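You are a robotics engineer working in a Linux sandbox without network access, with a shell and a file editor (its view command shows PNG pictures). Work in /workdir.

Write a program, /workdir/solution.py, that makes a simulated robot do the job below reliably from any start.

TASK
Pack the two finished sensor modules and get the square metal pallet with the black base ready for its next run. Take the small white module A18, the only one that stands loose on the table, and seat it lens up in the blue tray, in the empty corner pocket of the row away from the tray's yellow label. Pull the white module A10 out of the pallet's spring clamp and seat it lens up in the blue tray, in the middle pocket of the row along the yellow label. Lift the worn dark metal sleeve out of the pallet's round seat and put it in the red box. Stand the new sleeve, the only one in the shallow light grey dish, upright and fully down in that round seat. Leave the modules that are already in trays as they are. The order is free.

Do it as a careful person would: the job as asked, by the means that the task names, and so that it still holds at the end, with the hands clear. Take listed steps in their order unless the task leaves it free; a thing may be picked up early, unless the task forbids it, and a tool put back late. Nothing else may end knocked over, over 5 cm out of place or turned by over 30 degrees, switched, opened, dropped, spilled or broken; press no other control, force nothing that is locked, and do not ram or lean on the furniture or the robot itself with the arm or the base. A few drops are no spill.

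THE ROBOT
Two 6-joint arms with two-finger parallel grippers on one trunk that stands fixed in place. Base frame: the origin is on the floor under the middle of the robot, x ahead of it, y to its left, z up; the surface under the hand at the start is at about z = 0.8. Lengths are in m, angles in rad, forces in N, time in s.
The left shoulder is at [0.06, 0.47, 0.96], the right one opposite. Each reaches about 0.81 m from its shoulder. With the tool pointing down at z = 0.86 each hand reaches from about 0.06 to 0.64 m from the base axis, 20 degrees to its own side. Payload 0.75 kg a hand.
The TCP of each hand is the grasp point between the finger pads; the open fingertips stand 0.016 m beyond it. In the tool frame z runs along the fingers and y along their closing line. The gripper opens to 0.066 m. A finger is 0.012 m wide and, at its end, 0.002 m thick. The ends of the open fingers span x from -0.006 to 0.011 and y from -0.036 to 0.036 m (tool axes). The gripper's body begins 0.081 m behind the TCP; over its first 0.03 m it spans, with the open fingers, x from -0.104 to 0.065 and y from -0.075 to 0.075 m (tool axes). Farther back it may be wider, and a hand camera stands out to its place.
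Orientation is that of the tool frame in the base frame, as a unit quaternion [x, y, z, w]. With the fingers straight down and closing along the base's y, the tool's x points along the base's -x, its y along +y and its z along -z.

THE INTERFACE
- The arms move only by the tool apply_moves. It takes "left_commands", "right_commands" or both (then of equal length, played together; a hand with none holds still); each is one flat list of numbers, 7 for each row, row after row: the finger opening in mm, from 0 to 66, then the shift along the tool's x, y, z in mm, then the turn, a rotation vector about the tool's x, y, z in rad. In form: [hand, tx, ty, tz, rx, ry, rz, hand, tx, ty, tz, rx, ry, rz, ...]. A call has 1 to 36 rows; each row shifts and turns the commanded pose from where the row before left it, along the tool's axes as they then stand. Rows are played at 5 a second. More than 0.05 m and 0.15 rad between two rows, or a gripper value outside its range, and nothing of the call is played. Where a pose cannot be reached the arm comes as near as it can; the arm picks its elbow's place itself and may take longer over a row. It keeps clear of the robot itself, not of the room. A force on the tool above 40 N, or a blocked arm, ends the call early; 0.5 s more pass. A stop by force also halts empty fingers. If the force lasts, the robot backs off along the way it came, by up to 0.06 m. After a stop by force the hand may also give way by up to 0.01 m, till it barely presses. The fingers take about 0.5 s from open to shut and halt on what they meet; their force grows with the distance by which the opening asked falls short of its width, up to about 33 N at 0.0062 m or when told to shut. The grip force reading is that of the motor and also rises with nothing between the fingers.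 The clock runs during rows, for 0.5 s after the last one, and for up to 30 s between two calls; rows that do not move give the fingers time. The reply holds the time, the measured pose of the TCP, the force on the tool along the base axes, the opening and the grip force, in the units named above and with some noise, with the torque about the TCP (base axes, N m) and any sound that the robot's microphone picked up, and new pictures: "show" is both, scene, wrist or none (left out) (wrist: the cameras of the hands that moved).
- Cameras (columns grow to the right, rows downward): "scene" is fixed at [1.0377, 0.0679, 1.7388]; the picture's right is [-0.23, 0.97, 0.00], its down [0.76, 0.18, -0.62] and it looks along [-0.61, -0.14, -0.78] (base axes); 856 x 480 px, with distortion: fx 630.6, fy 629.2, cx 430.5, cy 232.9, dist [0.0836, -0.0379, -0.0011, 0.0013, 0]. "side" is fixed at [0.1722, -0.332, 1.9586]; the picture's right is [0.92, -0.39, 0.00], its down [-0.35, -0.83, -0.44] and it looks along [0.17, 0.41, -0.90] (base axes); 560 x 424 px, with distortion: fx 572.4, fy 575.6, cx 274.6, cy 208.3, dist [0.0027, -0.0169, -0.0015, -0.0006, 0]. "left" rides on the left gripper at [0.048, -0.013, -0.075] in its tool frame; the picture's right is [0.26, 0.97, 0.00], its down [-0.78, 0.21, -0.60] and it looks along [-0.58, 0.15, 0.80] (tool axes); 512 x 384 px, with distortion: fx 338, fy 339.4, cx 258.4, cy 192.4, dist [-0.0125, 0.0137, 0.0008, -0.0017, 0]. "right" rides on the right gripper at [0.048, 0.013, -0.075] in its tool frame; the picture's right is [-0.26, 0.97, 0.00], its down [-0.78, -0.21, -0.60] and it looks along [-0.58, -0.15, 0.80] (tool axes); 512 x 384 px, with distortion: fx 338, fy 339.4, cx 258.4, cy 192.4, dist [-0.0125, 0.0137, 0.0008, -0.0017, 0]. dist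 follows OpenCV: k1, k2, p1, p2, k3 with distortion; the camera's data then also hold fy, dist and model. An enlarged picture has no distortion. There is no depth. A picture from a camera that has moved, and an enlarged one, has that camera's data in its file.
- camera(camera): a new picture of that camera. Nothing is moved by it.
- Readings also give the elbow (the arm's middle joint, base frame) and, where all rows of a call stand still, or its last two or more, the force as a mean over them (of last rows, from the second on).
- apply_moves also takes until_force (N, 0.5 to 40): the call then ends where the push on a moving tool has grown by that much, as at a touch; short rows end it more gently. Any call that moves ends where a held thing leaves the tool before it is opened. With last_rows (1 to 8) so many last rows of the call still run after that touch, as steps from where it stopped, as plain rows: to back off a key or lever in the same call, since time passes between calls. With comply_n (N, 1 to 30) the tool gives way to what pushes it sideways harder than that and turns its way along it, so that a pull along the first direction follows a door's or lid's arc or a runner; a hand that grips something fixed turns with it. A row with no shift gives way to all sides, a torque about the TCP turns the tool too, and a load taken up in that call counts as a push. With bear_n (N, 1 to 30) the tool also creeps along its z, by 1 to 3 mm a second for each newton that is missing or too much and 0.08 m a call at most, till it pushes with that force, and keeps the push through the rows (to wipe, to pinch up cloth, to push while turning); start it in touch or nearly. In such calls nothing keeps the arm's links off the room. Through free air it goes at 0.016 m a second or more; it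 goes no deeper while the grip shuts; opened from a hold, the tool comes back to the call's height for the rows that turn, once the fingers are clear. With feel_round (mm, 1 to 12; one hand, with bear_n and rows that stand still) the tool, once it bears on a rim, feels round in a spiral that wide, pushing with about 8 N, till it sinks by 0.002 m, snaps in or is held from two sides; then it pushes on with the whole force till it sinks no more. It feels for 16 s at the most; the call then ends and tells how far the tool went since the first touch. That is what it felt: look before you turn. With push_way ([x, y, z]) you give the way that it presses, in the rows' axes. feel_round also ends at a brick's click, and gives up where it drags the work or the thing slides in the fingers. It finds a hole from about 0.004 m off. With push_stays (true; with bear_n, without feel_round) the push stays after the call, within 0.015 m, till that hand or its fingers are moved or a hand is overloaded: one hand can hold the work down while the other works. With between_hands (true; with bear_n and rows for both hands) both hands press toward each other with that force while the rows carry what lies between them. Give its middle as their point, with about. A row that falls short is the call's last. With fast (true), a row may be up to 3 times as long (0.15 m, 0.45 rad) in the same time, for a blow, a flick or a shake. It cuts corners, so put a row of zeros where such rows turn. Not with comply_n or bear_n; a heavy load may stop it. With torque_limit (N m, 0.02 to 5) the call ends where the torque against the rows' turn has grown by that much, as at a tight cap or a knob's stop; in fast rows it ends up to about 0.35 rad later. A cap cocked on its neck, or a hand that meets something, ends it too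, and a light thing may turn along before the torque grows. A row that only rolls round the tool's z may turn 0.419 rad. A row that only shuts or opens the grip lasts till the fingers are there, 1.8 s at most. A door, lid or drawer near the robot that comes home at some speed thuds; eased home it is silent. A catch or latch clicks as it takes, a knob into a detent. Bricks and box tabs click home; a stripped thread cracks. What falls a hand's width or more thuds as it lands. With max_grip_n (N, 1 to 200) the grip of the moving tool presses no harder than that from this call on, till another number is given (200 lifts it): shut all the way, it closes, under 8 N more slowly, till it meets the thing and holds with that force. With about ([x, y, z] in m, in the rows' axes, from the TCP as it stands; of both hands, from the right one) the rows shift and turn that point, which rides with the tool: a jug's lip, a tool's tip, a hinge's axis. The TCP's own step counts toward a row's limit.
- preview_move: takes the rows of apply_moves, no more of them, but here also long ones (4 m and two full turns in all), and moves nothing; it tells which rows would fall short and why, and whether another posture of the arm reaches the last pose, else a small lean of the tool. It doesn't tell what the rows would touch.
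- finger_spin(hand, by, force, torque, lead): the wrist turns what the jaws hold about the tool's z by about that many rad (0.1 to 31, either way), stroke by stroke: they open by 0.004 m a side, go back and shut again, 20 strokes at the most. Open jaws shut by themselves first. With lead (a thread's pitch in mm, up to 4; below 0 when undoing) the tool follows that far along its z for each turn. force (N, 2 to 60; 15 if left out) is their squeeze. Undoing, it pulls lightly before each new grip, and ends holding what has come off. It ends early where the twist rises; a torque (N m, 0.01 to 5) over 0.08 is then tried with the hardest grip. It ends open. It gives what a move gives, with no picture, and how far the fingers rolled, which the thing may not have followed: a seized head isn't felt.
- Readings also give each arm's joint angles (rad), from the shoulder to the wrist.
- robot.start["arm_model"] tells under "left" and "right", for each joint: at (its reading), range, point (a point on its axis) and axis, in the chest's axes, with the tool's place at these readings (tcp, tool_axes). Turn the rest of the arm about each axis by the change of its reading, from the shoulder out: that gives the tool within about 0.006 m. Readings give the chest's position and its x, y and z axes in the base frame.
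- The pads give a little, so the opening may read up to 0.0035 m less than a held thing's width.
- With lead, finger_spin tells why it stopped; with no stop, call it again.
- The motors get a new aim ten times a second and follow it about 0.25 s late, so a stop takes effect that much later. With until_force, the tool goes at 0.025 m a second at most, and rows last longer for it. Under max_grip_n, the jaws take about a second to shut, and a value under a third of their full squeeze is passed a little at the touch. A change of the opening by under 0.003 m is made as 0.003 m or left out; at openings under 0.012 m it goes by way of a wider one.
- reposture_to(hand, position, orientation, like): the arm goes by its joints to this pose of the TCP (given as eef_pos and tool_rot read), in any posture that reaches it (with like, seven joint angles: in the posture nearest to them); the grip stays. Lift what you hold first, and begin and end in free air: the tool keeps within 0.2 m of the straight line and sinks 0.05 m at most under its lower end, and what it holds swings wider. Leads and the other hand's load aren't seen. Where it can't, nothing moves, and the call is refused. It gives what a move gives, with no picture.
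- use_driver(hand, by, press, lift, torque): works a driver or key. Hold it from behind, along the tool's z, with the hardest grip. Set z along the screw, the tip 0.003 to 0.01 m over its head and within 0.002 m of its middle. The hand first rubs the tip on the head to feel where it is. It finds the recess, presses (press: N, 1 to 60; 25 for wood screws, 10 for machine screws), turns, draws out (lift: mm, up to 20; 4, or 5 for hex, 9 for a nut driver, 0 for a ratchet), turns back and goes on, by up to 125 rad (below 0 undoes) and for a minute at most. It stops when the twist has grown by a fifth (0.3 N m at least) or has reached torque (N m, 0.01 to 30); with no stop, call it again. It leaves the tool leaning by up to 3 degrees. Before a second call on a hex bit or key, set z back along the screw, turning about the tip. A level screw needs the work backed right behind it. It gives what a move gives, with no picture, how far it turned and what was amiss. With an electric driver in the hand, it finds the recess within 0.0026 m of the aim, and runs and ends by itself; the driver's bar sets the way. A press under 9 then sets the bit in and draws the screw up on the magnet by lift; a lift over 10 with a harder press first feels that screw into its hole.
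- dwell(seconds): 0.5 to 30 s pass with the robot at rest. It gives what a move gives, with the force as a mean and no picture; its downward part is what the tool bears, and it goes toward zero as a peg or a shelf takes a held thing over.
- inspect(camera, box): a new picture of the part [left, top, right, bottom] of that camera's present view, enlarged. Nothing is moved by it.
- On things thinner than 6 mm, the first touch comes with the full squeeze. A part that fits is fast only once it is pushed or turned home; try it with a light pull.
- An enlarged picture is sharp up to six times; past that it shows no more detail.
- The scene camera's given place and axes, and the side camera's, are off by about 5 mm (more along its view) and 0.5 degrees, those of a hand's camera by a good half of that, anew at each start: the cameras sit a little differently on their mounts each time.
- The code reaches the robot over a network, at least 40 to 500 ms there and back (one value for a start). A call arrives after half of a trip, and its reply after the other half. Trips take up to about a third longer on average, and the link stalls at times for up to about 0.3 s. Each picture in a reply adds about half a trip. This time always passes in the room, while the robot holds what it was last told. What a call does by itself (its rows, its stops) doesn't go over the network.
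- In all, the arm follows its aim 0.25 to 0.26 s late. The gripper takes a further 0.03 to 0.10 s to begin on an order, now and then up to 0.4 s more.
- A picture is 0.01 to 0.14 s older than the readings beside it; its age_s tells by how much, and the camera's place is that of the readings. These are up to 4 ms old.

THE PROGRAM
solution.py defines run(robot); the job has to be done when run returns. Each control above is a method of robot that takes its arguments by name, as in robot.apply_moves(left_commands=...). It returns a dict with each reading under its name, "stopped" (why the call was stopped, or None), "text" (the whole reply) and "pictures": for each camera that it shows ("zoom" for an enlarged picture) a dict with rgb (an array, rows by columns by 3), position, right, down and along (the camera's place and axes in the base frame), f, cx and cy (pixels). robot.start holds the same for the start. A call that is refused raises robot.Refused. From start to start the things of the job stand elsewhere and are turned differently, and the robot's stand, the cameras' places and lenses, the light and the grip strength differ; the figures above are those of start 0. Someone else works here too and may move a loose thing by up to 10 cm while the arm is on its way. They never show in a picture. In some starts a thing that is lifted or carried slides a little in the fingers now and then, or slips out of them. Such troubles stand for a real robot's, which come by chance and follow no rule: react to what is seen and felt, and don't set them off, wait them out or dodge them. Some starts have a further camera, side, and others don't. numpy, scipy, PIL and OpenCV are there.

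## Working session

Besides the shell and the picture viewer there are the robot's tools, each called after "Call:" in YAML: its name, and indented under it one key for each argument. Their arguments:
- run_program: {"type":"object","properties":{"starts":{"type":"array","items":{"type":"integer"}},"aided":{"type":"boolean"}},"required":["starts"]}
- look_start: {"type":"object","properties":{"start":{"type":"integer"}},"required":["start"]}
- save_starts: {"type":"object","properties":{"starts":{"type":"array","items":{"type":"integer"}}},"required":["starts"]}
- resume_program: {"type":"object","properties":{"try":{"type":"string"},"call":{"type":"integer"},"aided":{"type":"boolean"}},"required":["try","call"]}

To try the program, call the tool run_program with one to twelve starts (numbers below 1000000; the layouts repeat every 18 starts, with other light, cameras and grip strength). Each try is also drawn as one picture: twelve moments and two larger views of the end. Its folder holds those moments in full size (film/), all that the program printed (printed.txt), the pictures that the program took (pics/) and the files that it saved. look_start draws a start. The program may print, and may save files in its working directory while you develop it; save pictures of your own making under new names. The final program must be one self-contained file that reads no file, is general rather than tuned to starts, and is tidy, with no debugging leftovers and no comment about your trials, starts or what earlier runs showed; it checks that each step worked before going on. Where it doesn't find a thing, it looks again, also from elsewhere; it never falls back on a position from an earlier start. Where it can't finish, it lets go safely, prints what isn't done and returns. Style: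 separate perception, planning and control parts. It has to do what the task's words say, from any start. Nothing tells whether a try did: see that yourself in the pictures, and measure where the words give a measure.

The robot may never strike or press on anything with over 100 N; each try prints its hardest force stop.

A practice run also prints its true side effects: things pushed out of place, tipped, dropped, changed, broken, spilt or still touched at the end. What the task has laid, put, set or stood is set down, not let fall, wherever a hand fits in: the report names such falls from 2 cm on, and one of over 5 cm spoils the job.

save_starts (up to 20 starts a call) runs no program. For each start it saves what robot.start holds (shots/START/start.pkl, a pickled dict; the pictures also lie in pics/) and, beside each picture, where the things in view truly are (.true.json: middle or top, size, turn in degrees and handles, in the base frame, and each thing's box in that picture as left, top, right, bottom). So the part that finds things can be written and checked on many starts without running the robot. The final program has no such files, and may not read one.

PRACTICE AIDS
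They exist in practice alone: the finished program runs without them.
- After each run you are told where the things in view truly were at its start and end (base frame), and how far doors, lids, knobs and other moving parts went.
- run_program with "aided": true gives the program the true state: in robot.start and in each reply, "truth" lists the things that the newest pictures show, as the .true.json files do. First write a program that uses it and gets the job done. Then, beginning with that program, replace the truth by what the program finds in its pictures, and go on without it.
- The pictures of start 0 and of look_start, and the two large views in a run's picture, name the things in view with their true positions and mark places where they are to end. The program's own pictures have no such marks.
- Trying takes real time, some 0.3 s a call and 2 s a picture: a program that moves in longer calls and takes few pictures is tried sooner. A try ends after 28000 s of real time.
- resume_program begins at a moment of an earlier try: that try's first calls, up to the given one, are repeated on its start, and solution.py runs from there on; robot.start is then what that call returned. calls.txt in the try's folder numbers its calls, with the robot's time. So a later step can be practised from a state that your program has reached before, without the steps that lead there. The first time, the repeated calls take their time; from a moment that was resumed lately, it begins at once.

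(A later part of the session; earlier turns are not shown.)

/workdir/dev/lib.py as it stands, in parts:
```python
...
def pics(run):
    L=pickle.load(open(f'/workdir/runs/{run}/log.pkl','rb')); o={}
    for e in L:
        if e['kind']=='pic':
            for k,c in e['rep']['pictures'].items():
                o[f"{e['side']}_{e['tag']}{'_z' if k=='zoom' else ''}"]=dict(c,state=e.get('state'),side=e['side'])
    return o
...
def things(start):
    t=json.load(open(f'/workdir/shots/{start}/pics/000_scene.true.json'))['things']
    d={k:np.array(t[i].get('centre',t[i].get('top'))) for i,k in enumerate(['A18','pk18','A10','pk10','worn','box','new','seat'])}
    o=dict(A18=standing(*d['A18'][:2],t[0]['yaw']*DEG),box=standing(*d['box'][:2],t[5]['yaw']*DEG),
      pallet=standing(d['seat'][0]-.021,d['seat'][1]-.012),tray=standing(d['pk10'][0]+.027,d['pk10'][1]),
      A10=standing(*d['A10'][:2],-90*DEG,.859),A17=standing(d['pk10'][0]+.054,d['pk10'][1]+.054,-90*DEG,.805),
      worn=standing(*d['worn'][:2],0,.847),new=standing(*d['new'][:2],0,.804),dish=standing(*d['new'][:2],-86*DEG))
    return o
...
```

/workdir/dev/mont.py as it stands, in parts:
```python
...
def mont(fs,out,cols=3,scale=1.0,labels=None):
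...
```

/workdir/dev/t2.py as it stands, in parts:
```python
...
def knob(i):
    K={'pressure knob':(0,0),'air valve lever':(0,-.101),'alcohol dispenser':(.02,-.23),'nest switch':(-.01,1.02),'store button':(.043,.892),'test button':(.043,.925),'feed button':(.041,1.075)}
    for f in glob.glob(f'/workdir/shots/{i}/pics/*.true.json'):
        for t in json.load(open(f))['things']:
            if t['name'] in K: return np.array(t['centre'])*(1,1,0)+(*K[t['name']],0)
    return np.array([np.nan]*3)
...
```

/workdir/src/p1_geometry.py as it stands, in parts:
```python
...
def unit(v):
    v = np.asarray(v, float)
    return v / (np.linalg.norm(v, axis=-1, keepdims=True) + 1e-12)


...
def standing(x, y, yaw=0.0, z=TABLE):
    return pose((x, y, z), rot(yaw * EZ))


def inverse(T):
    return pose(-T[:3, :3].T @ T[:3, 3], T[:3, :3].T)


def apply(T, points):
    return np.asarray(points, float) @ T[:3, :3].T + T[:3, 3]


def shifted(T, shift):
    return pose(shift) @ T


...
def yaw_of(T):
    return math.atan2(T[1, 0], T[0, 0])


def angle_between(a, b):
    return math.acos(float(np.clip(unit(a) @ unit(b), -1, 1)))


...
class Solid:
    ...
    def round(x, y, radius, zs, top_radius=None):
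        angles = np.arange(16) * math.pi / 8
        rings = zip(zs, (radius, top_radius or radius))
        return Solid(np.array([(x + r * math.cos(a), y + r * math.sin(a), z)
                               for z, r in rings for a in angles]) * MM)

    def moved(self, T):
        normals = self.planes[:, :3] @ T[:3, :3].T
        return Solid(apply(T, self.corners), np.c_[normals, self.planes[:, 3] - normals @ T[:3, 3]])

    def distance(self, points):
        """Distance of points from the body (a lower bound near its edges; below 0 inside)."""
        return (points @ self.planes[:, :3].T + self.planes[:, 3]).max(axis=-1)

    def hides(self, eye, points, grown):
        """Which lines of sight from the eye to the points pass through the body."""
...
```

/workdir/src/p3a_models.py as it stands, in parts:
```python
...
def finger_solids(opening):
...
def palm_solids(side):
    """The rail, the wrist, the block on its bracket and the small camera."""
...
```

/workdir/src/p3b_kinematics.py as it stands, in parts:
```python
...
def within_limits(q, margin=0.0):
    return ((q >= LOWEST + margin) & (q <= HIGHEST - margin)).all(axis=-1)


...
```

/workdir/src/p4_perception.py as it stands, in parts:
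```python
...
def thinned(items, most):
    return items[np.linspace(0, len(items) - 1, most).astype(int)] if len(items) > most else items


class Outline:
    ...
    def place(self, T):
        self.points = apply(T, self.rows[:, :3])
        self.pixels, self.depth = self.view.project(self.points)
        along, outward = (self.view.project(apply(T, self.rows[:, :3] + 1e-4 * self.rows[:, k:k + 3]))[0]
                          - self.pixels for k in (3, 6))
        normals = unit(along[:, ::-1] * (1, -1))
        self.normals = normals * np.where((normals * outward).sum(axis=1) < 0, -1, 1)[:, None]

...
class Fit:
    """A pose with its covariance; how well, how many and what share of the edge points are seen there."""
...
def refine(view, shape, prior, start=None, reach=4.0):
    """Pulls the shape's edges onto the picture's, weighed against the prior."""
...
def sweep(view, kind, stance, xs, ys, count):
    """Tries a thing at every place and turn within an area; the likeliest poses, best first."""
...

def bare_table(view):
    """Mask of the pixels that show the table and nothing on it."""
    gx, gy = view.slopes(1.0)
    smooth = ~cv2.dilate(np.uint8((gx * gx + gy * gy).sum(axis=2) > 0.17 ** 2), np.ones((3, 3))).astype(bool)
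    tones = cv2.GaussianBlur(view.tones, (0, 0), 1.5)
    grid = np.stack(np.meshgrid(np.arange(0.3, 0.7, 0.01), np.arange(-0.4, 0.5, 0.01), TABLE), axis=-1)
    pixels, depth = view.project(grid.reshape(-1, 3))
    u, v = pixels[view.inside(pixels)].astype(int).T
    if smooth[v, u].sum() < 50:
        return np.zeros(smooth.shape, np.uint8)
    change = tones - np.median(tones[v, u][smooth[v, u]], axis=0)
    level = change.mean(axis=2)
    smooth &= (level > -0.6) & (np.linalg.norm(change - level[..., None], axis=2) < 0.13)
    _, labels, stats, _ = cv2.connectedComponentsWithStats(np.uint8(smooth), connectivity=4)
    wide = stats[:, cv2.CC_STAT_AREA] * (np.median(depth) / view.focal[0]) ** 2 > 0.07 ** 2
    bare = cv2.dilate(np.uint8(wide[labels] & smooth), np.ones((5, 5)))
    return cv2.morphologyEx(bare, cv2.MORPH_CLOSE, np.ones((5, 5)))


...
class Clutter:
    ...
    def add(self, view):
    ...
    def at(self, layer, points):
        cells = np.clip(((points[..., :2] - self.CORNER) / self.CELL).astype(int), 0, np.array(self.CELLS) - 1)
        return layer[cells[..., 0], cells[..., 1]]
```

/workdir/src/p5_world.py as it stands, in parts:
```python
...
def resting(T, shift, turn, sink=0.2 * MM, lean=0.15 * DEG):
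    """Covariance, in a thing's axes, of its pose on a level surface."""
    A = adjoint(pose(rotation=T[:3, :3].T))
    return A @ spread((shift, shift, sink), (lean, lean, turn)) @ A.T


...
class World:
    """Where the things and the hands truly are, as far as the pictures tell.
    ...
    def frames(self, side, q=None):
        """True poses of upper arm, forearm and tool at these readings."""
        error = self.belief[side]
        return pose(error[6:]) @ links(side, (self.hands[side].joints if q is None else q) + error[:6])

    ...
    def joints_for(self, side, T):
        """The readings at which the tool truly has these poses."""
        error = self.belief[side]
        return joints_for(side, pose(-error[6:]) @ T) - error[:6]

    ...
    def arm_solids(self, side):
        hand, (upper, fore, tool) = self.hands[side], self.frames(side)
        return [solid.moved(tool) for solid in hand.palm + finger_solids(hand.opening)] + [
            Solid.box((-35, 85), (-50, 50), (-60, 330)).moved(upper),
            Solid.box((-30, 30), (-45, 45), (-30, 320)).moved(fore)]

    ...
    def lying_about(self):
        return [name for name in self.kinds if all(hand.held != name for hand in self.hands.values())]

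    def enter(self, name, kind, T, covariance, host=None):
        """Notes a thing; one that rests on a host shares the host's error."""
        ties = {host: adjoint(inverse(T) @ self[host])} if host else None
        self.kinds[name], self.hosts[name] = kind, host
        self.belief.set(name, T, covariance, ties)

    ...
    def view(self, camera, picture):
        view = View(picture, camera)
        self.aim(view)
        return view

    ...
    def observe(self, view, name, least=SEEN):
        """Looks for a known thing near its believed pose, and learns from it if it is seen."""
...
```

```bash
cd /workdir/dev && python3 -c "
from lib import *
for r in ['004_start12','005_start12','005_start1','006_start12','004_start5']:
    P=pics(r); print(r,list(P))
"; cat mont.py; cat ../runs/006_start12/calls.txt | head -8; ls ../runs/006_start12
```

```text
004_start12 ['scene_pal_z', 'scene_nest_z', 'scene_tray_z', 'scene_A18_z', 'side_pal_z', 'side_nest_z', 'side_tray_z', 'side_A18_z', 'left_pal40', 'left_pal40_z', 'left_nest40', 'left_nest40_z', 'left_seat40', 'left_seat40_z', 'left_pal0', 'left_pal0_z', 'left_nest0', 'left_nest0_z', 'left_seat0', 'left_seat0_z', 'left_pal-40', 'left_pal-40_z', 'left_nest-40', 'left_nest-40_z', 'left_seat-40', 'left_seat-40_z', 'left_pal-80', 'left_pal-80_z', 'left_nest-80', 'left_nest-80_z', 'left_seat-80', 'left_seat-80_z', 'left_pal-120', 'left_pal-120_z', 'left_nest-120', 'left_nest-120_z', 'left_seat-120', 'left_seat-120_z', 'left_pal-160', 'left_pal-160_z', 'left_nest-160', 'left_nest-160_z', 'left_seat-160', 'left_seat-160_z', 'left_pal-195', 'left_pal-195_z', 'left_nest-195', 'left_nest-195_z', 'left_seat-195', 'left_seat-195_z', 'right_tray-40', 'right_tray-40_z', 'right_A17_-40', 'right_A17_-40_z', 'right_tray0', 'right_tray0_z',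 'right_A17_0', 'right_A17_0_z', 'right_tray45', 'right_tray45_z', 'right_A17_45', 'right_A17_45_z', 'right_tray90', 'right_tray90_z', 'right_A17_90', 'right_A17_90_z', 'right_tray135', 'right_tray135_z', 'right_A17_135', 'right_A17_135_z', 'right_tray180', 'right_tray180_z', 'right_A17_180', 'right_A17_180_z']
005_start12 ['scene_dish_z', 'scene_box_z', 'side_dish_z', 'side_box_z', 'scene_all', 'side_all', 'left_f66', 'left_f50', 'left_f36', 'left_f22', 'left_f12', 'left_f0', 'right_f66', 'right_f50', 'right_f36', 'right_f22', 'right_f12', 'right_f0', 'left_dish30', 'left_dish30_z', 'left_dish-30', 'left_dish-30_z', 'left_dish-90', 'left_dish-90_z', 'left_dish-150', 'left_dish-150_z', 'scene_grip0_z', 'scene_grip-45_z', 'scene_grip-90_z', 'scene_grip-135_z', 'scene_grip-180_z']
005_start1 ['scene_dish_z', 'scene_box_z', 'side_dish_z', 'side_box_z', 'scene_all', 'side_all', 'left_f66', 'left_f50', 'left_f36', 'left_f22', 'left_f12', 'left_f0', 'right_f66', 'right_f50', 'right_f36', 'right_f22', 'right_f12', 'right_f0', 'left_dish30', 'left_dish30_z', 'left_dish-30', 'left_dish-30_z', 'left_dish-90', 'left_dish-90_z', 'left_dish-150', 'left_dish-150_z', 'scene_grip0_z', 'scene_grip-45_z', 'scene_grip-90_z', 'scene_grip-135_z', 'scene_grip-180_z']
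006_start12 ['scene_hull0_z', 'scene_hull90_z', 'scene_hull-90_z', 'scene_hull-150_z']
004_start5 ['scene_pal_z', 'scene_nest_z', 'scene_tray_z', 'scene_A18_z', 'side_pal_z', 'side_nest_z', 'side_tray_z', 'side_A18_z']
import sys,cv2,numpy as np
def mont(fs,out,cols=3,scale=1.0,labels=None):
    ims=[cv2.imread(f) if isinstance(f,str) else f for f in fs]
    h=max(i.shape[0] for i in ims); w=max(i.shape[1] for i in ims)
    o=[]
    for k,m in enumerate(ims):
        c=np.zeros((h,w,3),np.uint8); c[:m.shape[0],:m.shape[1]]=m
        c=cv2.resize(c,None,fx=scale,fy=scale,interpolation=cv2.INTER_AREA if scale<1 else cv2.INTER_CUBIC)
        lab=labels[k] if labels else (fs[k].split('/')[-1][:-4] if isinstance(fs[k],str) else str(k))
        cv2.putText(c,lab,(4,16),0,0.5,(0,255,255),1); o.append(c)
    while len(o)%cols: o.append(np.zeros_like(o[0]))
    cv2.imwrite(out,np.vstack([np.hstack(o[i:i+cols]) for i in range(0,len(o),cols)]))
if __name__=='__main__':
    mont(sys.argv[4:],sys.argv[1],int(sys.argv[2]),float(sys.argv[3]))
1 3.9 s apply_moves
2 5.5 s apply_moves
3 8.3 s apply_moves
4 8.5 s inspect
5 12.7 s apply_moves
6 12.9 s inspect
7 16.7 s apply_moves
8 20.7 s apply_moves
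calls.txt
film
film.png
log.pkl
pics
printed.txt
solution.py
```

```bash
cd /workdir/dev && python3 -c "
from lib import *
P=pics('004_start12'); Q=pics('005_start12')
ks=['left_nest0_z','left_nest-80_z','left_seat-40_z','right_tray0','right_A17_45_z']
mont([P[k]['rgb'][...,::-1] for k in ks]+[Q['left_dish30_z']['rgb'][...,::-1]],'../v/a.png',3,1,ks+['dish'])
"
```

```text
(no output)
```

View /workdir/v/a.png

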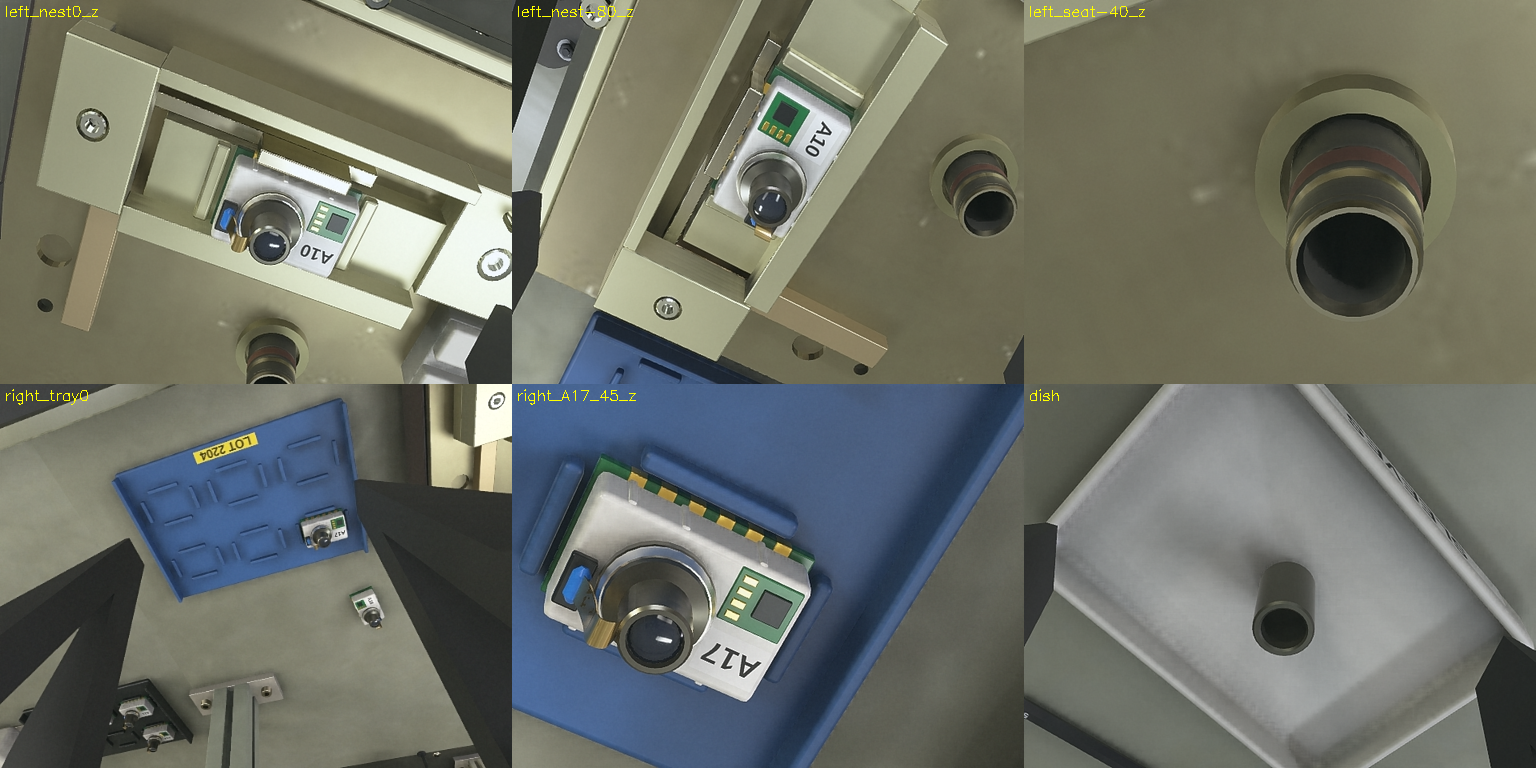

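```bash
cd /workdir && cat > src/p6_planning.py <<'E'


# ======================================================================== planning

class Trouble(Exception):
    """A step did not come out as it should."""


class Place:
    """Where a thing is to stand: a pose on a host, or on the table, with a rim of some height round it."""

    def __init__(self, host, stance, rim=0.0, leeway=5 * MM):
        self.host, self.stance, self.rim, self.leeway = host, stance, rim, leeway

    def pose(self, world):
        return world[self.host] @ self.stance if self.host else self.stance

    def turned(self, angle):
        return Place(self.host, self.stance @ standing(0, 0, angle, 0), self.rim, self.leeway)


class Grasp:
    """An arm, the pose of its tool in a thing's frame, and the thing's width between the fingers."""

    def __init__(self, side, T, width):
        self.side, self.pose, self.width = side, T, width


def grasps_of(kind):
    """The ways to take a thing by its fingertips, and the turns that leave it the same for them."""
    if kind is MODULE:
        ways, turns = ((EY, 22 * MM, 5.3 * MM), (EX, 34 * MM, 5.3 * MM)), 2
    else:
        ways, turns = ((EY, 14.6 * MM, 10 * MM),), 24
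    grasps = []
    for side, (closing, width, lowest), tilt in itertools.product(SIDES, ways, np.arange(-50, 51, 5) * DEG):
        along = rot(tilt * closing) @ -EZ
        R = np.c_[np.cross(closing, along), closing, along]
        grasps.append(Grasp(side, pose((lowest + 5 * MM * abs(math.sin(tilt))) * EZ - R @ TIP, R), width))
    return grasps, np.arange(turns) * 2 * math.pi / turns


def backed(T, distance):
    return T @ pose(-distance * EZ)


def surface_points(solids, spacing):
    points = []
    for solid in solids:
        for corners in solid.corners[ConvexHull(solid.corners).simplices]:
            n = math.ceil(1.5 * np.linalg.norm(corners - np.roll(corners, 1, axis=0), axis=1).max() / spacing)
            points.append(np.array([(i, j, n - i - j) for i in range(n + 1) for j in range(n + 1 - i)]) @ corners / n)
    points = np.vstack(points)
    spaced = points[np.unique(np.round(points / spacing), axis=0, return_index=True)[1]]
    return np.vstack([spaced] + [solid.corners for solid in solids])


FINGER_POINTS = np.vstack([surface_points(finger_solids(0)[:1], 4 * MM), surface_points(finger_solids(0)[1:2], 9 * MM)])
PALM_POINTS = {side: surface_points(palm_solids(side), 14 * MM) for side in SIDES}


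class Room:
    """Tells how freely one arm stands among the things."""

    def __init__(self, world, side, opening, but=None):
        self.world, self.side = world, side
        self.solids = [PLATFORM] + world.arm_solids(SIDES[side == "left"]) + [
            solid.moved(world[name]) for name in world.lying_about() if name != but for solid in world.kinds[name].hull]
        self.bounds = np.array([(solid.corners.min(axis=0), solid.corners.max(axis=0)) for solid in self.solids])
        finger = FINGER_POINTS + opening / 2 * EY
        self.points = np.vstack([finger, finger * (1, -1, 1), PALM_POINTS[side]])
        hand = world.hands[side]
        if hand.held and hand.held != but:
            self.points = np.vstack([self.points, apply(hand.hold.pose, world.kinds[hand.held].corners)])
        self.depths = np.maximum(TIP[2] - self.points[:, 2], 0)
        self.margins = np.r_[0.4 * MM + 0.05 * self.depths, np.full(8, 0.06)]
        self.at_tips = np.r_[self.depths < 12 * MM, np.zeros(8, bool)]

    def slack(self, q):
        """Spare room at the fingertips and at the rest of the arm, and the room above unknown things."""
        _, fore, tool = self.world.frames(self.side, q)
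        points = np.vstack([apply(tool, self.points), apply(fore, np.linspace(0, FOREARM, 8)[:, None] * EZ)])
        heights = points[:, 2] - TABLE
        distances = heights.copy()
        near = ((self.bounds[:, 0] < points.max(axis=0) + 0.1) & (self.bounds[:, 1] > points.min(axis=0) - 0.1)).all(axis=1)
        for index in np.flatnonzero(near):
            close = points[:, 2] - self.margins < self.bounds[index, 1, 2] + 0.04
            distances[close] = np.minimum(distances[close], self.solids[index].distance(points[close]))
        distances -= self.margins
        unknown = self.world.clutter.at(self.world.clutter.heights, points)
        return (distances[self.at_tips].min(), distances[~self.at_tips].min(),
                np.where(unknown > 0, heights - unknown, 1).min())

    def crowding(self, q, wanted):
        """From 0, with the wanted room all round, to 1 where the arm is about to touch something."""
        tips, rest, above = self.slack(q)
        return max(0, 1 - min(tips, rest) / wanted, min(0.7, 0.6 - above / 0.025))


def in_reach(q):
    return within_limits(q, 0.08) & (q[..., 2] > STRAIGHT_ELBOW + 0.36)


def between(corners, step):
    """Joint angles along straight stretches between the corners, at most `step` apart."""
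    return np.vstack([corners[0]] + [np.linspace(a, b, math.ceil(np.abs(b - a).max() / step + 1e-9) + 1)[1:]
                                     for a, b in zip(corners, corners[1:])])


class Planner:
    """Chooses grasps, places to put a thing down on the way, viewpoints and routes."""

    BACK, LIFT, SPREAD, DETOUR = 0.05, 0.035, 13 * MM, 6.0

    def __init__(self, world):
        self.world = world
        self.random = np.random.default_rng(0)

    def _awkwardness(self, side, T):
        """What it costs to work at tool poses of any array shape, leaving the things aside."""
        q = self.world.joints_for(side, np.stack([T, backed(T, self.BACK), shifted(T, self.LIFT * EZ)]))
        tilt = np.arccos(np.clip(-T[..., 2, 2], -1, 1))
        sight = unit(TIP - self.world.hands[side].mount[:3, 3])
        grazing = np.arccos(np.clip(-T[..., 2, :3] @ sight, -1, 1))
        stretch = np.maximum(0.75 + STRAIGHT_ELBOW - q[..., 2].min(axis=0), 0)
        cost = ((tilt / (28 * DEG)) ** 2 + (stretch / 0.3) ** 2 + (np.maximum(grazing - 45 * DEG, 0) / (25 * DEG)) ** 2
                + 0.03 * q[0, ..., 5] ** 2 + 0.5 * np.maximum(np.abs(q[0, ..., 3]) - 0.5, 0))
        return np.where(in_reach(q).all(axis=0) & (tilt < 62 * DEG) & (np.abs(T[..., 2, 1]) < 0.3), cost, np.inf)

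    def _tightness(self, room, T):
        """What it costs to work at a tool pose for the things that stand round it."""
        poses = np.stack([T, backed(T, 0.4 * self.BACK), backed(T, self.BACK), shifted(T, self.LIFT * EZ)])
        least = np.full(3, np.inf)
        for q in self.world.joints_for(room.side, poses):
            least = np.minimum(least, room.slack(q))
            if least[1] < 0 or least[0] < -1.5 * MM:
                return np.inf
        tips, rest, above = least
        return max(-tips, 0) / MM + 3 * max(1 - rest / (9 * MM), 0) ** 2 + min(max(0.005 - above, 0) / 0.005, 5)

    def _free_spots(self, name):
        """Places on the bare table, well away from the things and within the ground that they span."""
        world, clutter = self.world, self.world.clutter
        corners = {other: apply(world[other], world.kinds[other].corners) for other in world.lying_about()}
        ground = ConvexHull(np.vstack([points[points[:, 2] < TABLE + 0.01, :2] for points in corners.values()]))
        free = cv2.erode(np.uint8(clutter.bare), np.ones((7, 7))).astype(bool)[::3, ::3]
        spots = np.c_[clutter.places[::3, ::3][free], np.full(free.sum(), TABLE + 2 * MM)]
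        spots = spots[(spots[:, :2] @ ground.equations[:, :2].T + ground.equations[:, 2]).max(axis=1) < 0]
        for other in set(corners) - {name}:
            for solid in world.kinds[other].hull:
                spots = spots[solid.moved(world[other]).distance(spots) > 0.04]
        turns = np.arange(0, math.pi, 22.5 * DEG) if world.kinds[name].period else [0]
        return [Place(None, standing(x, y, turn)) for x, y, _ in thinned(spots, 40) for turn in turns]

    def carriage(self, name, goal):
        """The next grasp for a thing, and where to put it with that: at the goal, or where it can be taken anew."""
        world = self.world
        grasps, turns = grasps_of(world.kinds[name])
        holder = next((hand for hand in world.hands.values() if hand.held == name), None)
        if holder:
            grasps.insert(0, Grasp(holder.side, inverse(holder.hold.pose), holder.opening))
        places = [Place(None, world[name]), goal] + self._free_spots(name)
        poses = np.array([[place.turned(turn).pose(world) for turn in turns] for place in places])
        costs = np.array([self._awkwardness(grasp.side, poses @ grasp.pose) for grasp in grasps])
        checked = np.zeros(costs.shape, bool)
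        if holder:
            costs[1:, 0], costs[0, 0], checked[0, 0] = np.inf, 0, True
        rooms = {(grasp.side, grasp.width): None for grasp in grasps}
        rooms = {(side, width): Room(world, side, width + self.SPREAD, name) for side, width in rooms}
        while True:
            best = costs.min(axis=2)
            there, onward = best[:, :1] + best, best + best[:, 1:2] + self.DETOUR
            onward[:, 1] = 0
            totals = there.min(axis=0) + onward.min(axis=0)
            stop = 1 + totals[1:].argmin()
            if not np.isfinite(totals[stop]):
                raise Trouble(f"no way to bring {name} to its place")
            first, second = there[:, stop].argmin(), onward[:, stop].argmin()
            legs = [(first, 0), (first, stop)] + [(second, stop), (second, 1)] * int(stop > 1)
            legs = [(g, p, costs[g, p].argmin()) for g, p in legs]
            if all(checked[leg] for leg in legs):
                break
            for g, p, t in legs:
                if not checked[g, p, t]:
                    costs[g, p, t] += self._tightness(rooms[grasps[g].side, grasps[g].width], poses[p, t] @ grasps[g].pose)
                    checked[g, p, t] = True
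        grasp, taken, put = grasps[first], turns[legs[0][2]], turns[legs[1][2]]
        return Grasp(grasp.side, standing(0, 0, taken, 0) @ grasp.pose, grasp.width), places[stop].turned(put - taken)

    def room(self, side):
        return Room(self.world, side, self.world.hands[side].opening)

    def roomiest(self, side, poses, costs, wanted):
        """The joints for the cheapest of these tool poses, counting in how crowded they are."""
        room, best = self.room(side), (np.inf, None)
        joints = self.world.joints_for(side, np.array(poses))
        for index in np.argsort(costs):
            if costs[index] < best[0] and in_reach(joints[index]):
                crowding = room.crowding(joints[index], wanted)
                if crowding < 1 and costs[index] + 5 * crowding < best[0]:
                    best = costs[index] + 5 * crowding, joints[index]
        if best[1] is None:
            raise Trouble(f"no free place for the {side} hand")
        return best[1]

    def standoff(self, side, T):
        """Joints for a pose near T that leaves room for what is not yet known."""
        shifts = np.array(list(itertools.product(*[np.arange(-3, 4) * 0.012] * 2, (0, 0.012, 0.03))))
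        return self.roomiest(side, [shifted(T, shift) for shift in shifts], np.linalg.norm(shifts, axis=1) / 0.02, 0.022)

    def viewpoint(self, side, point, distance):
        """Joints at which the hand's camera has a free view of a point."""
        hand = self.world.hands[side]
        sight = hand.mount[:3, :3] @ unit([0, -0.2, 1])
        outward = unit((point - SHOULDER[side]) * (1, 1, 0))
        solids = self.room(side).solids
        poses, costs = [], []
        for yaw, tilt, scale in itertools.product(np.arange(12) * 30 * DEG, np.arange(4) * 15 * DEG, (1, 1.3, 1.7)):
            R = rot(tilt * np.cross(outward, EZ)) @ rot(yaw * EZ) @ POINTING_DOWN
            eye = point - scale * distance * R @ sight
            if not any(solid.hides(eye, point[None] + 0.03 * EZ, 0)[0] for solid in solids):
                poses.append(pose(eye - R @ hand.mount[:3, 3], R))
                travel = np.abs(self.world.joints_for(side, poses[-1]) - hand.joints).max()
                costs.append((angle_between(R @ sight, -EZ) / (35 * DEG)) ** 2 + 3 * (scale - 1) + 0.3 * travel)
        if not poses:
            raise Trouble("no free view")
        return self.roomiest(side, poses, costs, 0.04)

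    def _detours(self, side, start, end):
        def aside(share, up, inward):
            T = self.world.tool(side, start + share * (end - start))
            toward = unit((SHOULDER[side] - T[:3, 3]) * (1, 1, 0))
            return np.clip(self.world.joints_for(side, shifted(T, up * EZ + inward * toward)), LOWEST + 0.1, HIGHEST - 0.1)

        yield [start, end]
        for up, inward in itertools.product((0.015, 0.035, 0.06, 0.1, 0.16), (0, 0.04, 0.1, 0.18)):
            for shares in ((0.5,), (0,), (1,), (0, 1), (0.2, 0.8)):
                yield [start] + [aside(share, up, inward) for share in shares] + [end]

    def _scatter(self, start, end):
        for _ in range(150):
            sway = self.random.normal(size=(2, 6)) * (0.3, 0.3, 0.4, 0.15, 0.3, 0.3) * self.random.uniform(0.2, 1)
            yield [start, *np.clip(np.array([start, end]) + sway, LOWEST + 0.1, HIGHEST - 0.1), end]

    def route(self, side, end):
        """Corners, as joint angles, of a short way to the end that keeps clear of everything."""
        room, start = self.room(side), self.world.hands[side].joints
        ends = [room.crowding(q, 0.025) for q in (start, end)]

        def length(corners):
            tips = self.world.tool(side, between(corners, 0.3))[:, :3, 3]
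            return np.linalg.norm(np.diff(tips, axis=0), axis=1).sum() + 0.02 * np.abs(np.diff(corners, axis=0)).sum()

        best = (np.inf, None)
        for candidates in (self._detours(side, start, end), self._scatter(start, end)):
            for cost, corners in sorted(((length(corners), corners) for corners in candidates), key=lambda pair: pair[0]):
                if cost >= best[0]:
                    break
                path = between(corners, 0.04)
                for q in path[self.random.permutation(len(path))]:
                    crowding = room.crowding(q, 0.025)
                    allowed = max(0.85, *(at - 2 * np.abs(q - near).max() + 0.05 for at, near in zip(ends, (start, end))))
                    cost += np.inf if crowding > allowed else 0.12 * crowding ** 2
                    if cost >= best[0]:
                        break
                else:
                    best = cost, corners
            if best[1] is not None:
                return best[1]
        raise Trouble(f"no free way for the {side} arm")
E
python3 - <<'E'
import re
p='/workdir/src/p4_perception.py'
s=open(p).read()
s=s.replace('''def bare_table(view):''','''def search(view, kind, xs, ys, stances=(np.eye(4),), count=8):
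    """Fits of a thing anywhere within an area, the best first."""
    flips = np.arange(0, kind.period, kind.sought.period) if kind.period else [0]
    starts = [T @ standing(0, 0, flip, 0) for stance in stances
              for T in sweep(view, kind.sought, stance, xs, ys, count) for flip in flips]
    fits = [refine(view, kind.shape, Fit(T, resting(T, 0.01, 6 * DEG, 0.004, 0.5 * DEG)), reach=2.5) for T in starts]
    return sorted(fits, key=lambda fit: -fit.evidence)


def bare_table(view):''')
open(p,'w').write(s)
E
cat > dev/pl1.py <<'E'
from lib import *
from t2 import knob
import time
def truth_world(i):
    st=pickle.load(open(f'/workdir/shots/{i}/start.pkl','rb')); w=World(st); th=things(i); k=knob(i)
    if np.isnan(k[0]): k=np.array([.64,th['pallet'][1,3]+.24,0])
    th['post']=standing(*(k+[-.04,-.52,0])[:2])
    for n,kind in dict(pallet=PALLET,tray=TRAY,box=BOX,dish=DISH,post=POST,A18=MODULE,A10=MODULE,A17=MODULE,worn=WORN_SLEEVE,new=NEW_SLEEVE).items():
        w.enter(n,kind,th[n],resting(th[n],.01,5*DEG))
    v=w.view('scene',st['pictures']['scene'])
    for n in ('pallet','tray','box','dish','post'): w.observe(v,n)
    w.aim(v); w.clutter.add(v)
    if 'side' in st['pictures']:
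        v2=w.view('side',st['pictures']['side'])
        for n in ('pallet','tray','box','dish','post'): w.observe(v2,n)
        w.aim(v2); w.clutter.add(v2)
    for n in th: w.belief.values[n]=th[n]
    for s in SIDES: w.hands[s].joints=joints_for(s,pose((.26,.38*(1 if s=='left' else -1),1.12),POINTING_DOWN))
    return w,v
if __name__=='__main__':
  for i in range(int(sys.argv[1]),18,int(sys.argv[2])):
    w,v=truth_world(i); P=Planner(w); out=[]; t0=time.time()
    for name,goal in (('worn',Place('box',BOX_FLOOR)),('A10',Place('tray',POCKETS[-1,0])),('A18',Place('tray',POCKETS[1,-1])),('new',Place('pallet',SEAT))):
        o=name+':'
        for k in range(3):
            try: g,pl=P.carriage(name,goal)
            except Trouble as e: o+=' FAIL'; break
            T=w[name]@g.pose; U=pl.pose(w)@g.pose; r=Room(w,g.side,g.width+.013,name)
            o+=' %s%.0f t%+.0f s%.0f/%.0f'%(g.side[0],g.width*1000,math.degrees(math.asin(-g.pose[2,0]))*-1,r.slack(w.joints_for(g.side,T))[1]*1000,r.slack(w.joints_for(g.side,U))[1]*1000)
            w.belief.values[name]=pl.pose(w)
            if pl.host: break
            o+=' @(%.2f,%.2f)'%tuple(pl.stance[:2,3])
        out.append(o)
    print(i,' | '.join(out),'spots',len(P._free_spots('new')),'%.0fs'%(time.time()-t0),flush=True)
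E
cd dev && export OMP_NUM_THREADS=1 && (timeout 500 python3 pl1.py 0 2 > /tmp/o0 2>&1 & timeout 500 python3 pl1.py 1 2 > /tmp/o1 2>&1; wait; cat /tmp/o0 /tmp/o1 | sort -n)
```

```text
0 worn: l15 t+0 s11/12 | A10: l34 t+30 s6/11 | A18: FAIL | new: l15 t-15 s14/9 spots 11 3s
1 worn: l15 t+0 s11/12 | A10: l34 t+15 s8/13 | A18: l22 t-40 s12/6 | new: l15 t+0 s16/11 spots 29 7s
2 worn: l15 t+0 s11/12 | A10: l34 t+15 s8/13 | A18: r22 t+25 s16/12 | new: l15 t+0 s16/11 spots 40 4s
3 worn: l15 t+0 s11/12 | A10: l34 t+10 s8/14 | A18: r22 t-20 s15/11 | new: l15 t+0 s16/11 spots 21 2s
4 worn: l15 t+0 s11/12 | A10: l34 t+10 s8/14 | A18: l22 t+0 s6/10 @(0.43,0.27) l22 t+30 s12/11 | new: l15 t+0 s12/11 spots 26 5s
5 worn: l15 t+0 s11/12 | A10: l34 t+25 s7/12 | A18: l22 t-25 s11/10 @(0.52,-0.00) r34 t+25 s13/7 | new: l15 t-10 s15/11 spots 17 2s
6 worn: l15 t+0 s11/12 | A10: l34 t+0 s8/13 | A18: r34 t+25 s11/7 | new: l15 t+0 s16/11 spots 40 4s
7 worn: l15 t-5 s9/9 | A10: l34 t+0 s8/17 @(0.48,0.30) l22 t-35 s13/9 | A18: FAIL | new: l15 t+30 s9/9 spots 31 3s
8 worn: l15 t+0 s11/12 | A10: l34 t+10 s8/14 | A18: l34 t+35 s14/14 @(0.45,-0.06) r22 t-5 s17/13 | new: l15 t+0 s16/11 spots 24 6s
9 worn: l15 t+0 s11/12 | A10: l34 t+20 s7/12 | A18: l22 t-10 s8/9 @(0.30,0.27) l22 t-30 s8/10 | new: l15 t-5 s16/9 spots 17 9s
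10 worn: l15 t+0 s11/12 | A10: l34 t+25 s7/12 | A18: l22 t-30 s3/3 @(0.55,-0.00) r34 t-35 s9/4 | new: l15 t-15 s14/9 spots 21 3s
11 worn: l15 t-20 s6/11 | A10: r34 t+0 s8/13 | A18: r34 t-25 s15/6 | new: r15 t-35 s10/7 spots 15 2s
12 worn: l15 t+0 s11/12 | A10: l34 t+10 s8/14 | A18: r22 t-10 s10/12 | new: l15 t+0 s16/11 spots 24 7s
13 worn: l15 t+0 s11/12 | A10: r34 t+15 s8/13 | A18: r22 t+0 s17/13 | new: l15 t-5 s16/9 spots 39 5s
14 worn: l15 t-5 s9/9 | A10: r34 t-40 s5/8 | A18: FAIL | new: l15 t-25 s14/10 spots 15 4s
15 worn: l15 t-25 s5/4 | A10: r34 t+0 s8/13 | A18: r34 t-30 s11/5 | new: r15 t-35 s10/13 spots 25 2s
16 worn: l15 t+0 s11/12 | A10: l34 t+15 s8/13 | A18: r34 t+35 s4/5 | new: l15 t-15 s16/9 spots 21 3s
17 worn: l15 t-10 s8/11 | A10: r34 t+20 s7/12 | A18: r34 t+30 s4/6 | new: l15 t+35 s9/7 spots 31 2s
```

```bash
cd /workdir/dev && cat > pl2.py <<'E'
from pl1 import *
for i in (0,7,14,10,6,17):
    w,v=truth_world(i); P=Planner(w)
    goal=Place('tray',POCKETS[1,-1]); print(i,'A18',w['A18'][:2,3],round(yaw_of(w['A18'])/DEG),'pk',goal.pose(w)[:2,3],'post',w['post'][:2,3])
    G,turns=grasps_of(MODULE)
    for nm,T0 in (('pick',w['A18']),('put',goal.pose(w))):
        o=[]
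        for g in G:
            room=Room(w,g.side,g.width+.013,'A18')
            for t in turns:
                T=T0@standing(0,0,t,0)@g.pose; a=P._awkwardness(g.side,T)
                if np.isfinite(a):
                    sl=np.min([room.slack(q) for q in w.joints_for(g.side,np.stack([T,backed(T,.05),shifted(T,.035*EZ)]))],axis=0)*1000
                    o.append((-sl[1],'%s%.0f t%+.0f/%d a%.1f s%.0f'%(g.side[0],g.width*1000,math.degrees(math.asin(g.pose[2,0])),t>0,a,sl[1])))
        print('  ',nm,len(o),' | '.join(x[1] for x in sorted(o)[:7]))
E
OMP_NUM_THREADS=1 python3 pl2.py; python3 mont.py ../v/a.png 2 0.9 ../shots/{0,7,14,10}/pics/000_scene.png
```

```text
0 A18 [ 0.564 -0.031] 37 pk [ 0.448 -0.124] post [ 0.545 -0.15 ]
   pick 12 l34 t-35/0 a3.4 s4 | l34 t-40/0 a3.0 s-3 | l34 t-45/0 a3.7 s-9 | l34 t-50/0 a4.8 s-13 | l34 t+35/1 a2.7 s-15 | r22 t-30/0 a1.4 s-17 | r22 t+40/1 a2.3 s-18
   put 62 r22 t+20/1 a2.0 s12 | r34 t+10/0 a0.3 s9 | r34 t+5/0 a0.2 s9 | r34 t+0/0 a0.2 s8 | r34 t+15/0 a0.4 s8 | r22 t-20/0 a1.8 s8 | r34 t+20/0 a0.6 s7
7 A18 [0.602 0.033] -109 pk [ 0.522 -0.124] post [ 0.595 -0.15 ]
   pick 8 l34 t-35/1 a2.7 s-9 | l34 t-40/1 a2.9 s-14 | l34 t+35/0 a2.2 s-15 | l34 t-45/1 a3.8 s-20 | l34 t-50/1 a5.1 s-23 | l34 t+40/0 a2.2 s-28 | l34 t+50/0 a3.5 s-30
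   put 44 r34 t+15/0 a0.5 s8 | r34 t+20/0 a0.7 s7 | r34 t+25/0 a0.9 s7 | r34 t+30/0 a1.3 s6 | r34 t-30/1 a1.5 s5 | r34 t+35/0 a1.8 s5 | r34 t-35/1 a2.2 s4
14 A18 [0.564 0.03 ] 163 pk [ 0.47  -0.174] post [ 0.545 -0.2  ]
   pick 17 l22 t-25/1 a2.3 s-1 | l22 t-30/1 a1.7 s-5 | l22 t-35/1 a2.1 s-9 | l22 t+25/0 a2.0 s-10 | l22 t+30/0 a1.5 s-13 | l22 t-40/1 a2.9 s-14 | l22 t+35/0 a1.7 s-15
   put 62 r22 t+25/1 a1.5 s8 | r22 t-25/0 a1.6 s8 | r34 t+15/0 a0.4 s8 | r34 t+20/0 a0.7 s7 | r22 t+20/1 a0.6 s7 | r34 t+25/0 a0.9 s7 | r34 t+10/0 a0.3 s6
10 A18 [0.564 0.072] 140 pk [ 0.441 -0.124] post [ 0.495 -0.15 ]
   pick 7 l22 t-15/1 a1.9 s16 | l22 t-20/1 a0.7 s13 | l22 t-25/1 a0.9 s10 | l22 t-30/1 a1.4 s3 | l22 t-35/1 a2.0 s-5 | r34 t-50/0 a5.0 s-13 | l22 t-40/1 a2.8 s-14
   put 65 r34 t+25/0 a0.9 s7 | r34 t+30/0 a1.3 s6 | r34 t+35/0 a1.8 s5 | r34 t-35/1 a2.3 s4 | r34 t+40/0 a2.4 s4 | r34 t-40/1 a3.2 s3 | r34 t+20/0 a0.6 s3
6 A18 [ 0.493 -0.086] 79 pk [ 0.348 -0.074] post [ 0.545 -0.1  ]
   pick 44 r34 t+30/1 a1.3 s15 | r34 t+35/1 a1.8 s14 | r34 t-40/0 a3.1 s12 | r34 t-45/0 a4.1 s11 | r34 t+25/1 a0.9 s11 | r34 t+40/1 a2.3 s10 | r34 t-50/0 a5.2 s10
   put 99 l22 t+10/1 a1.2 s14 | r22 t+10/1 a0.1 s14 | r22 t+5/0 a0.2 s14 | r22 t+5/1 a0.0 s14 | r22 t+0/0 a0.2 s13 | r22 t+0/1 a0.0 s13 | l22 t+15/1 a0.6 s13
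17 A18 [ 0.602 -0.24 ] -74 pk [ 0.482 -0.224] post [ 0.645 -0.25 ]
   pick 25 r34 t+35/0 a1.8 s13 | r34 t+30/0 a1.4 s4 | r34 t+25/0 a1.1 s-5 | r34 t-35/1 a2.0 s-12 | r34 t+20/0 a0.8 s-13 | r34 t-25/1 a0.9 s-23 | r34 t-30/1 a1.4 s-24
   put 68 r22 t+10/1 a0.2 s14 | r22 t+5/0 a0.2 s14 | r22 t+5/1 a0.1 s14 | r22 t+0/0 a0.1 s13 | r22 t+0/1 a0.0 s13 | r22 t+15/1 a0.3 s13 | r22 t-5/0 a0.2 s13
```

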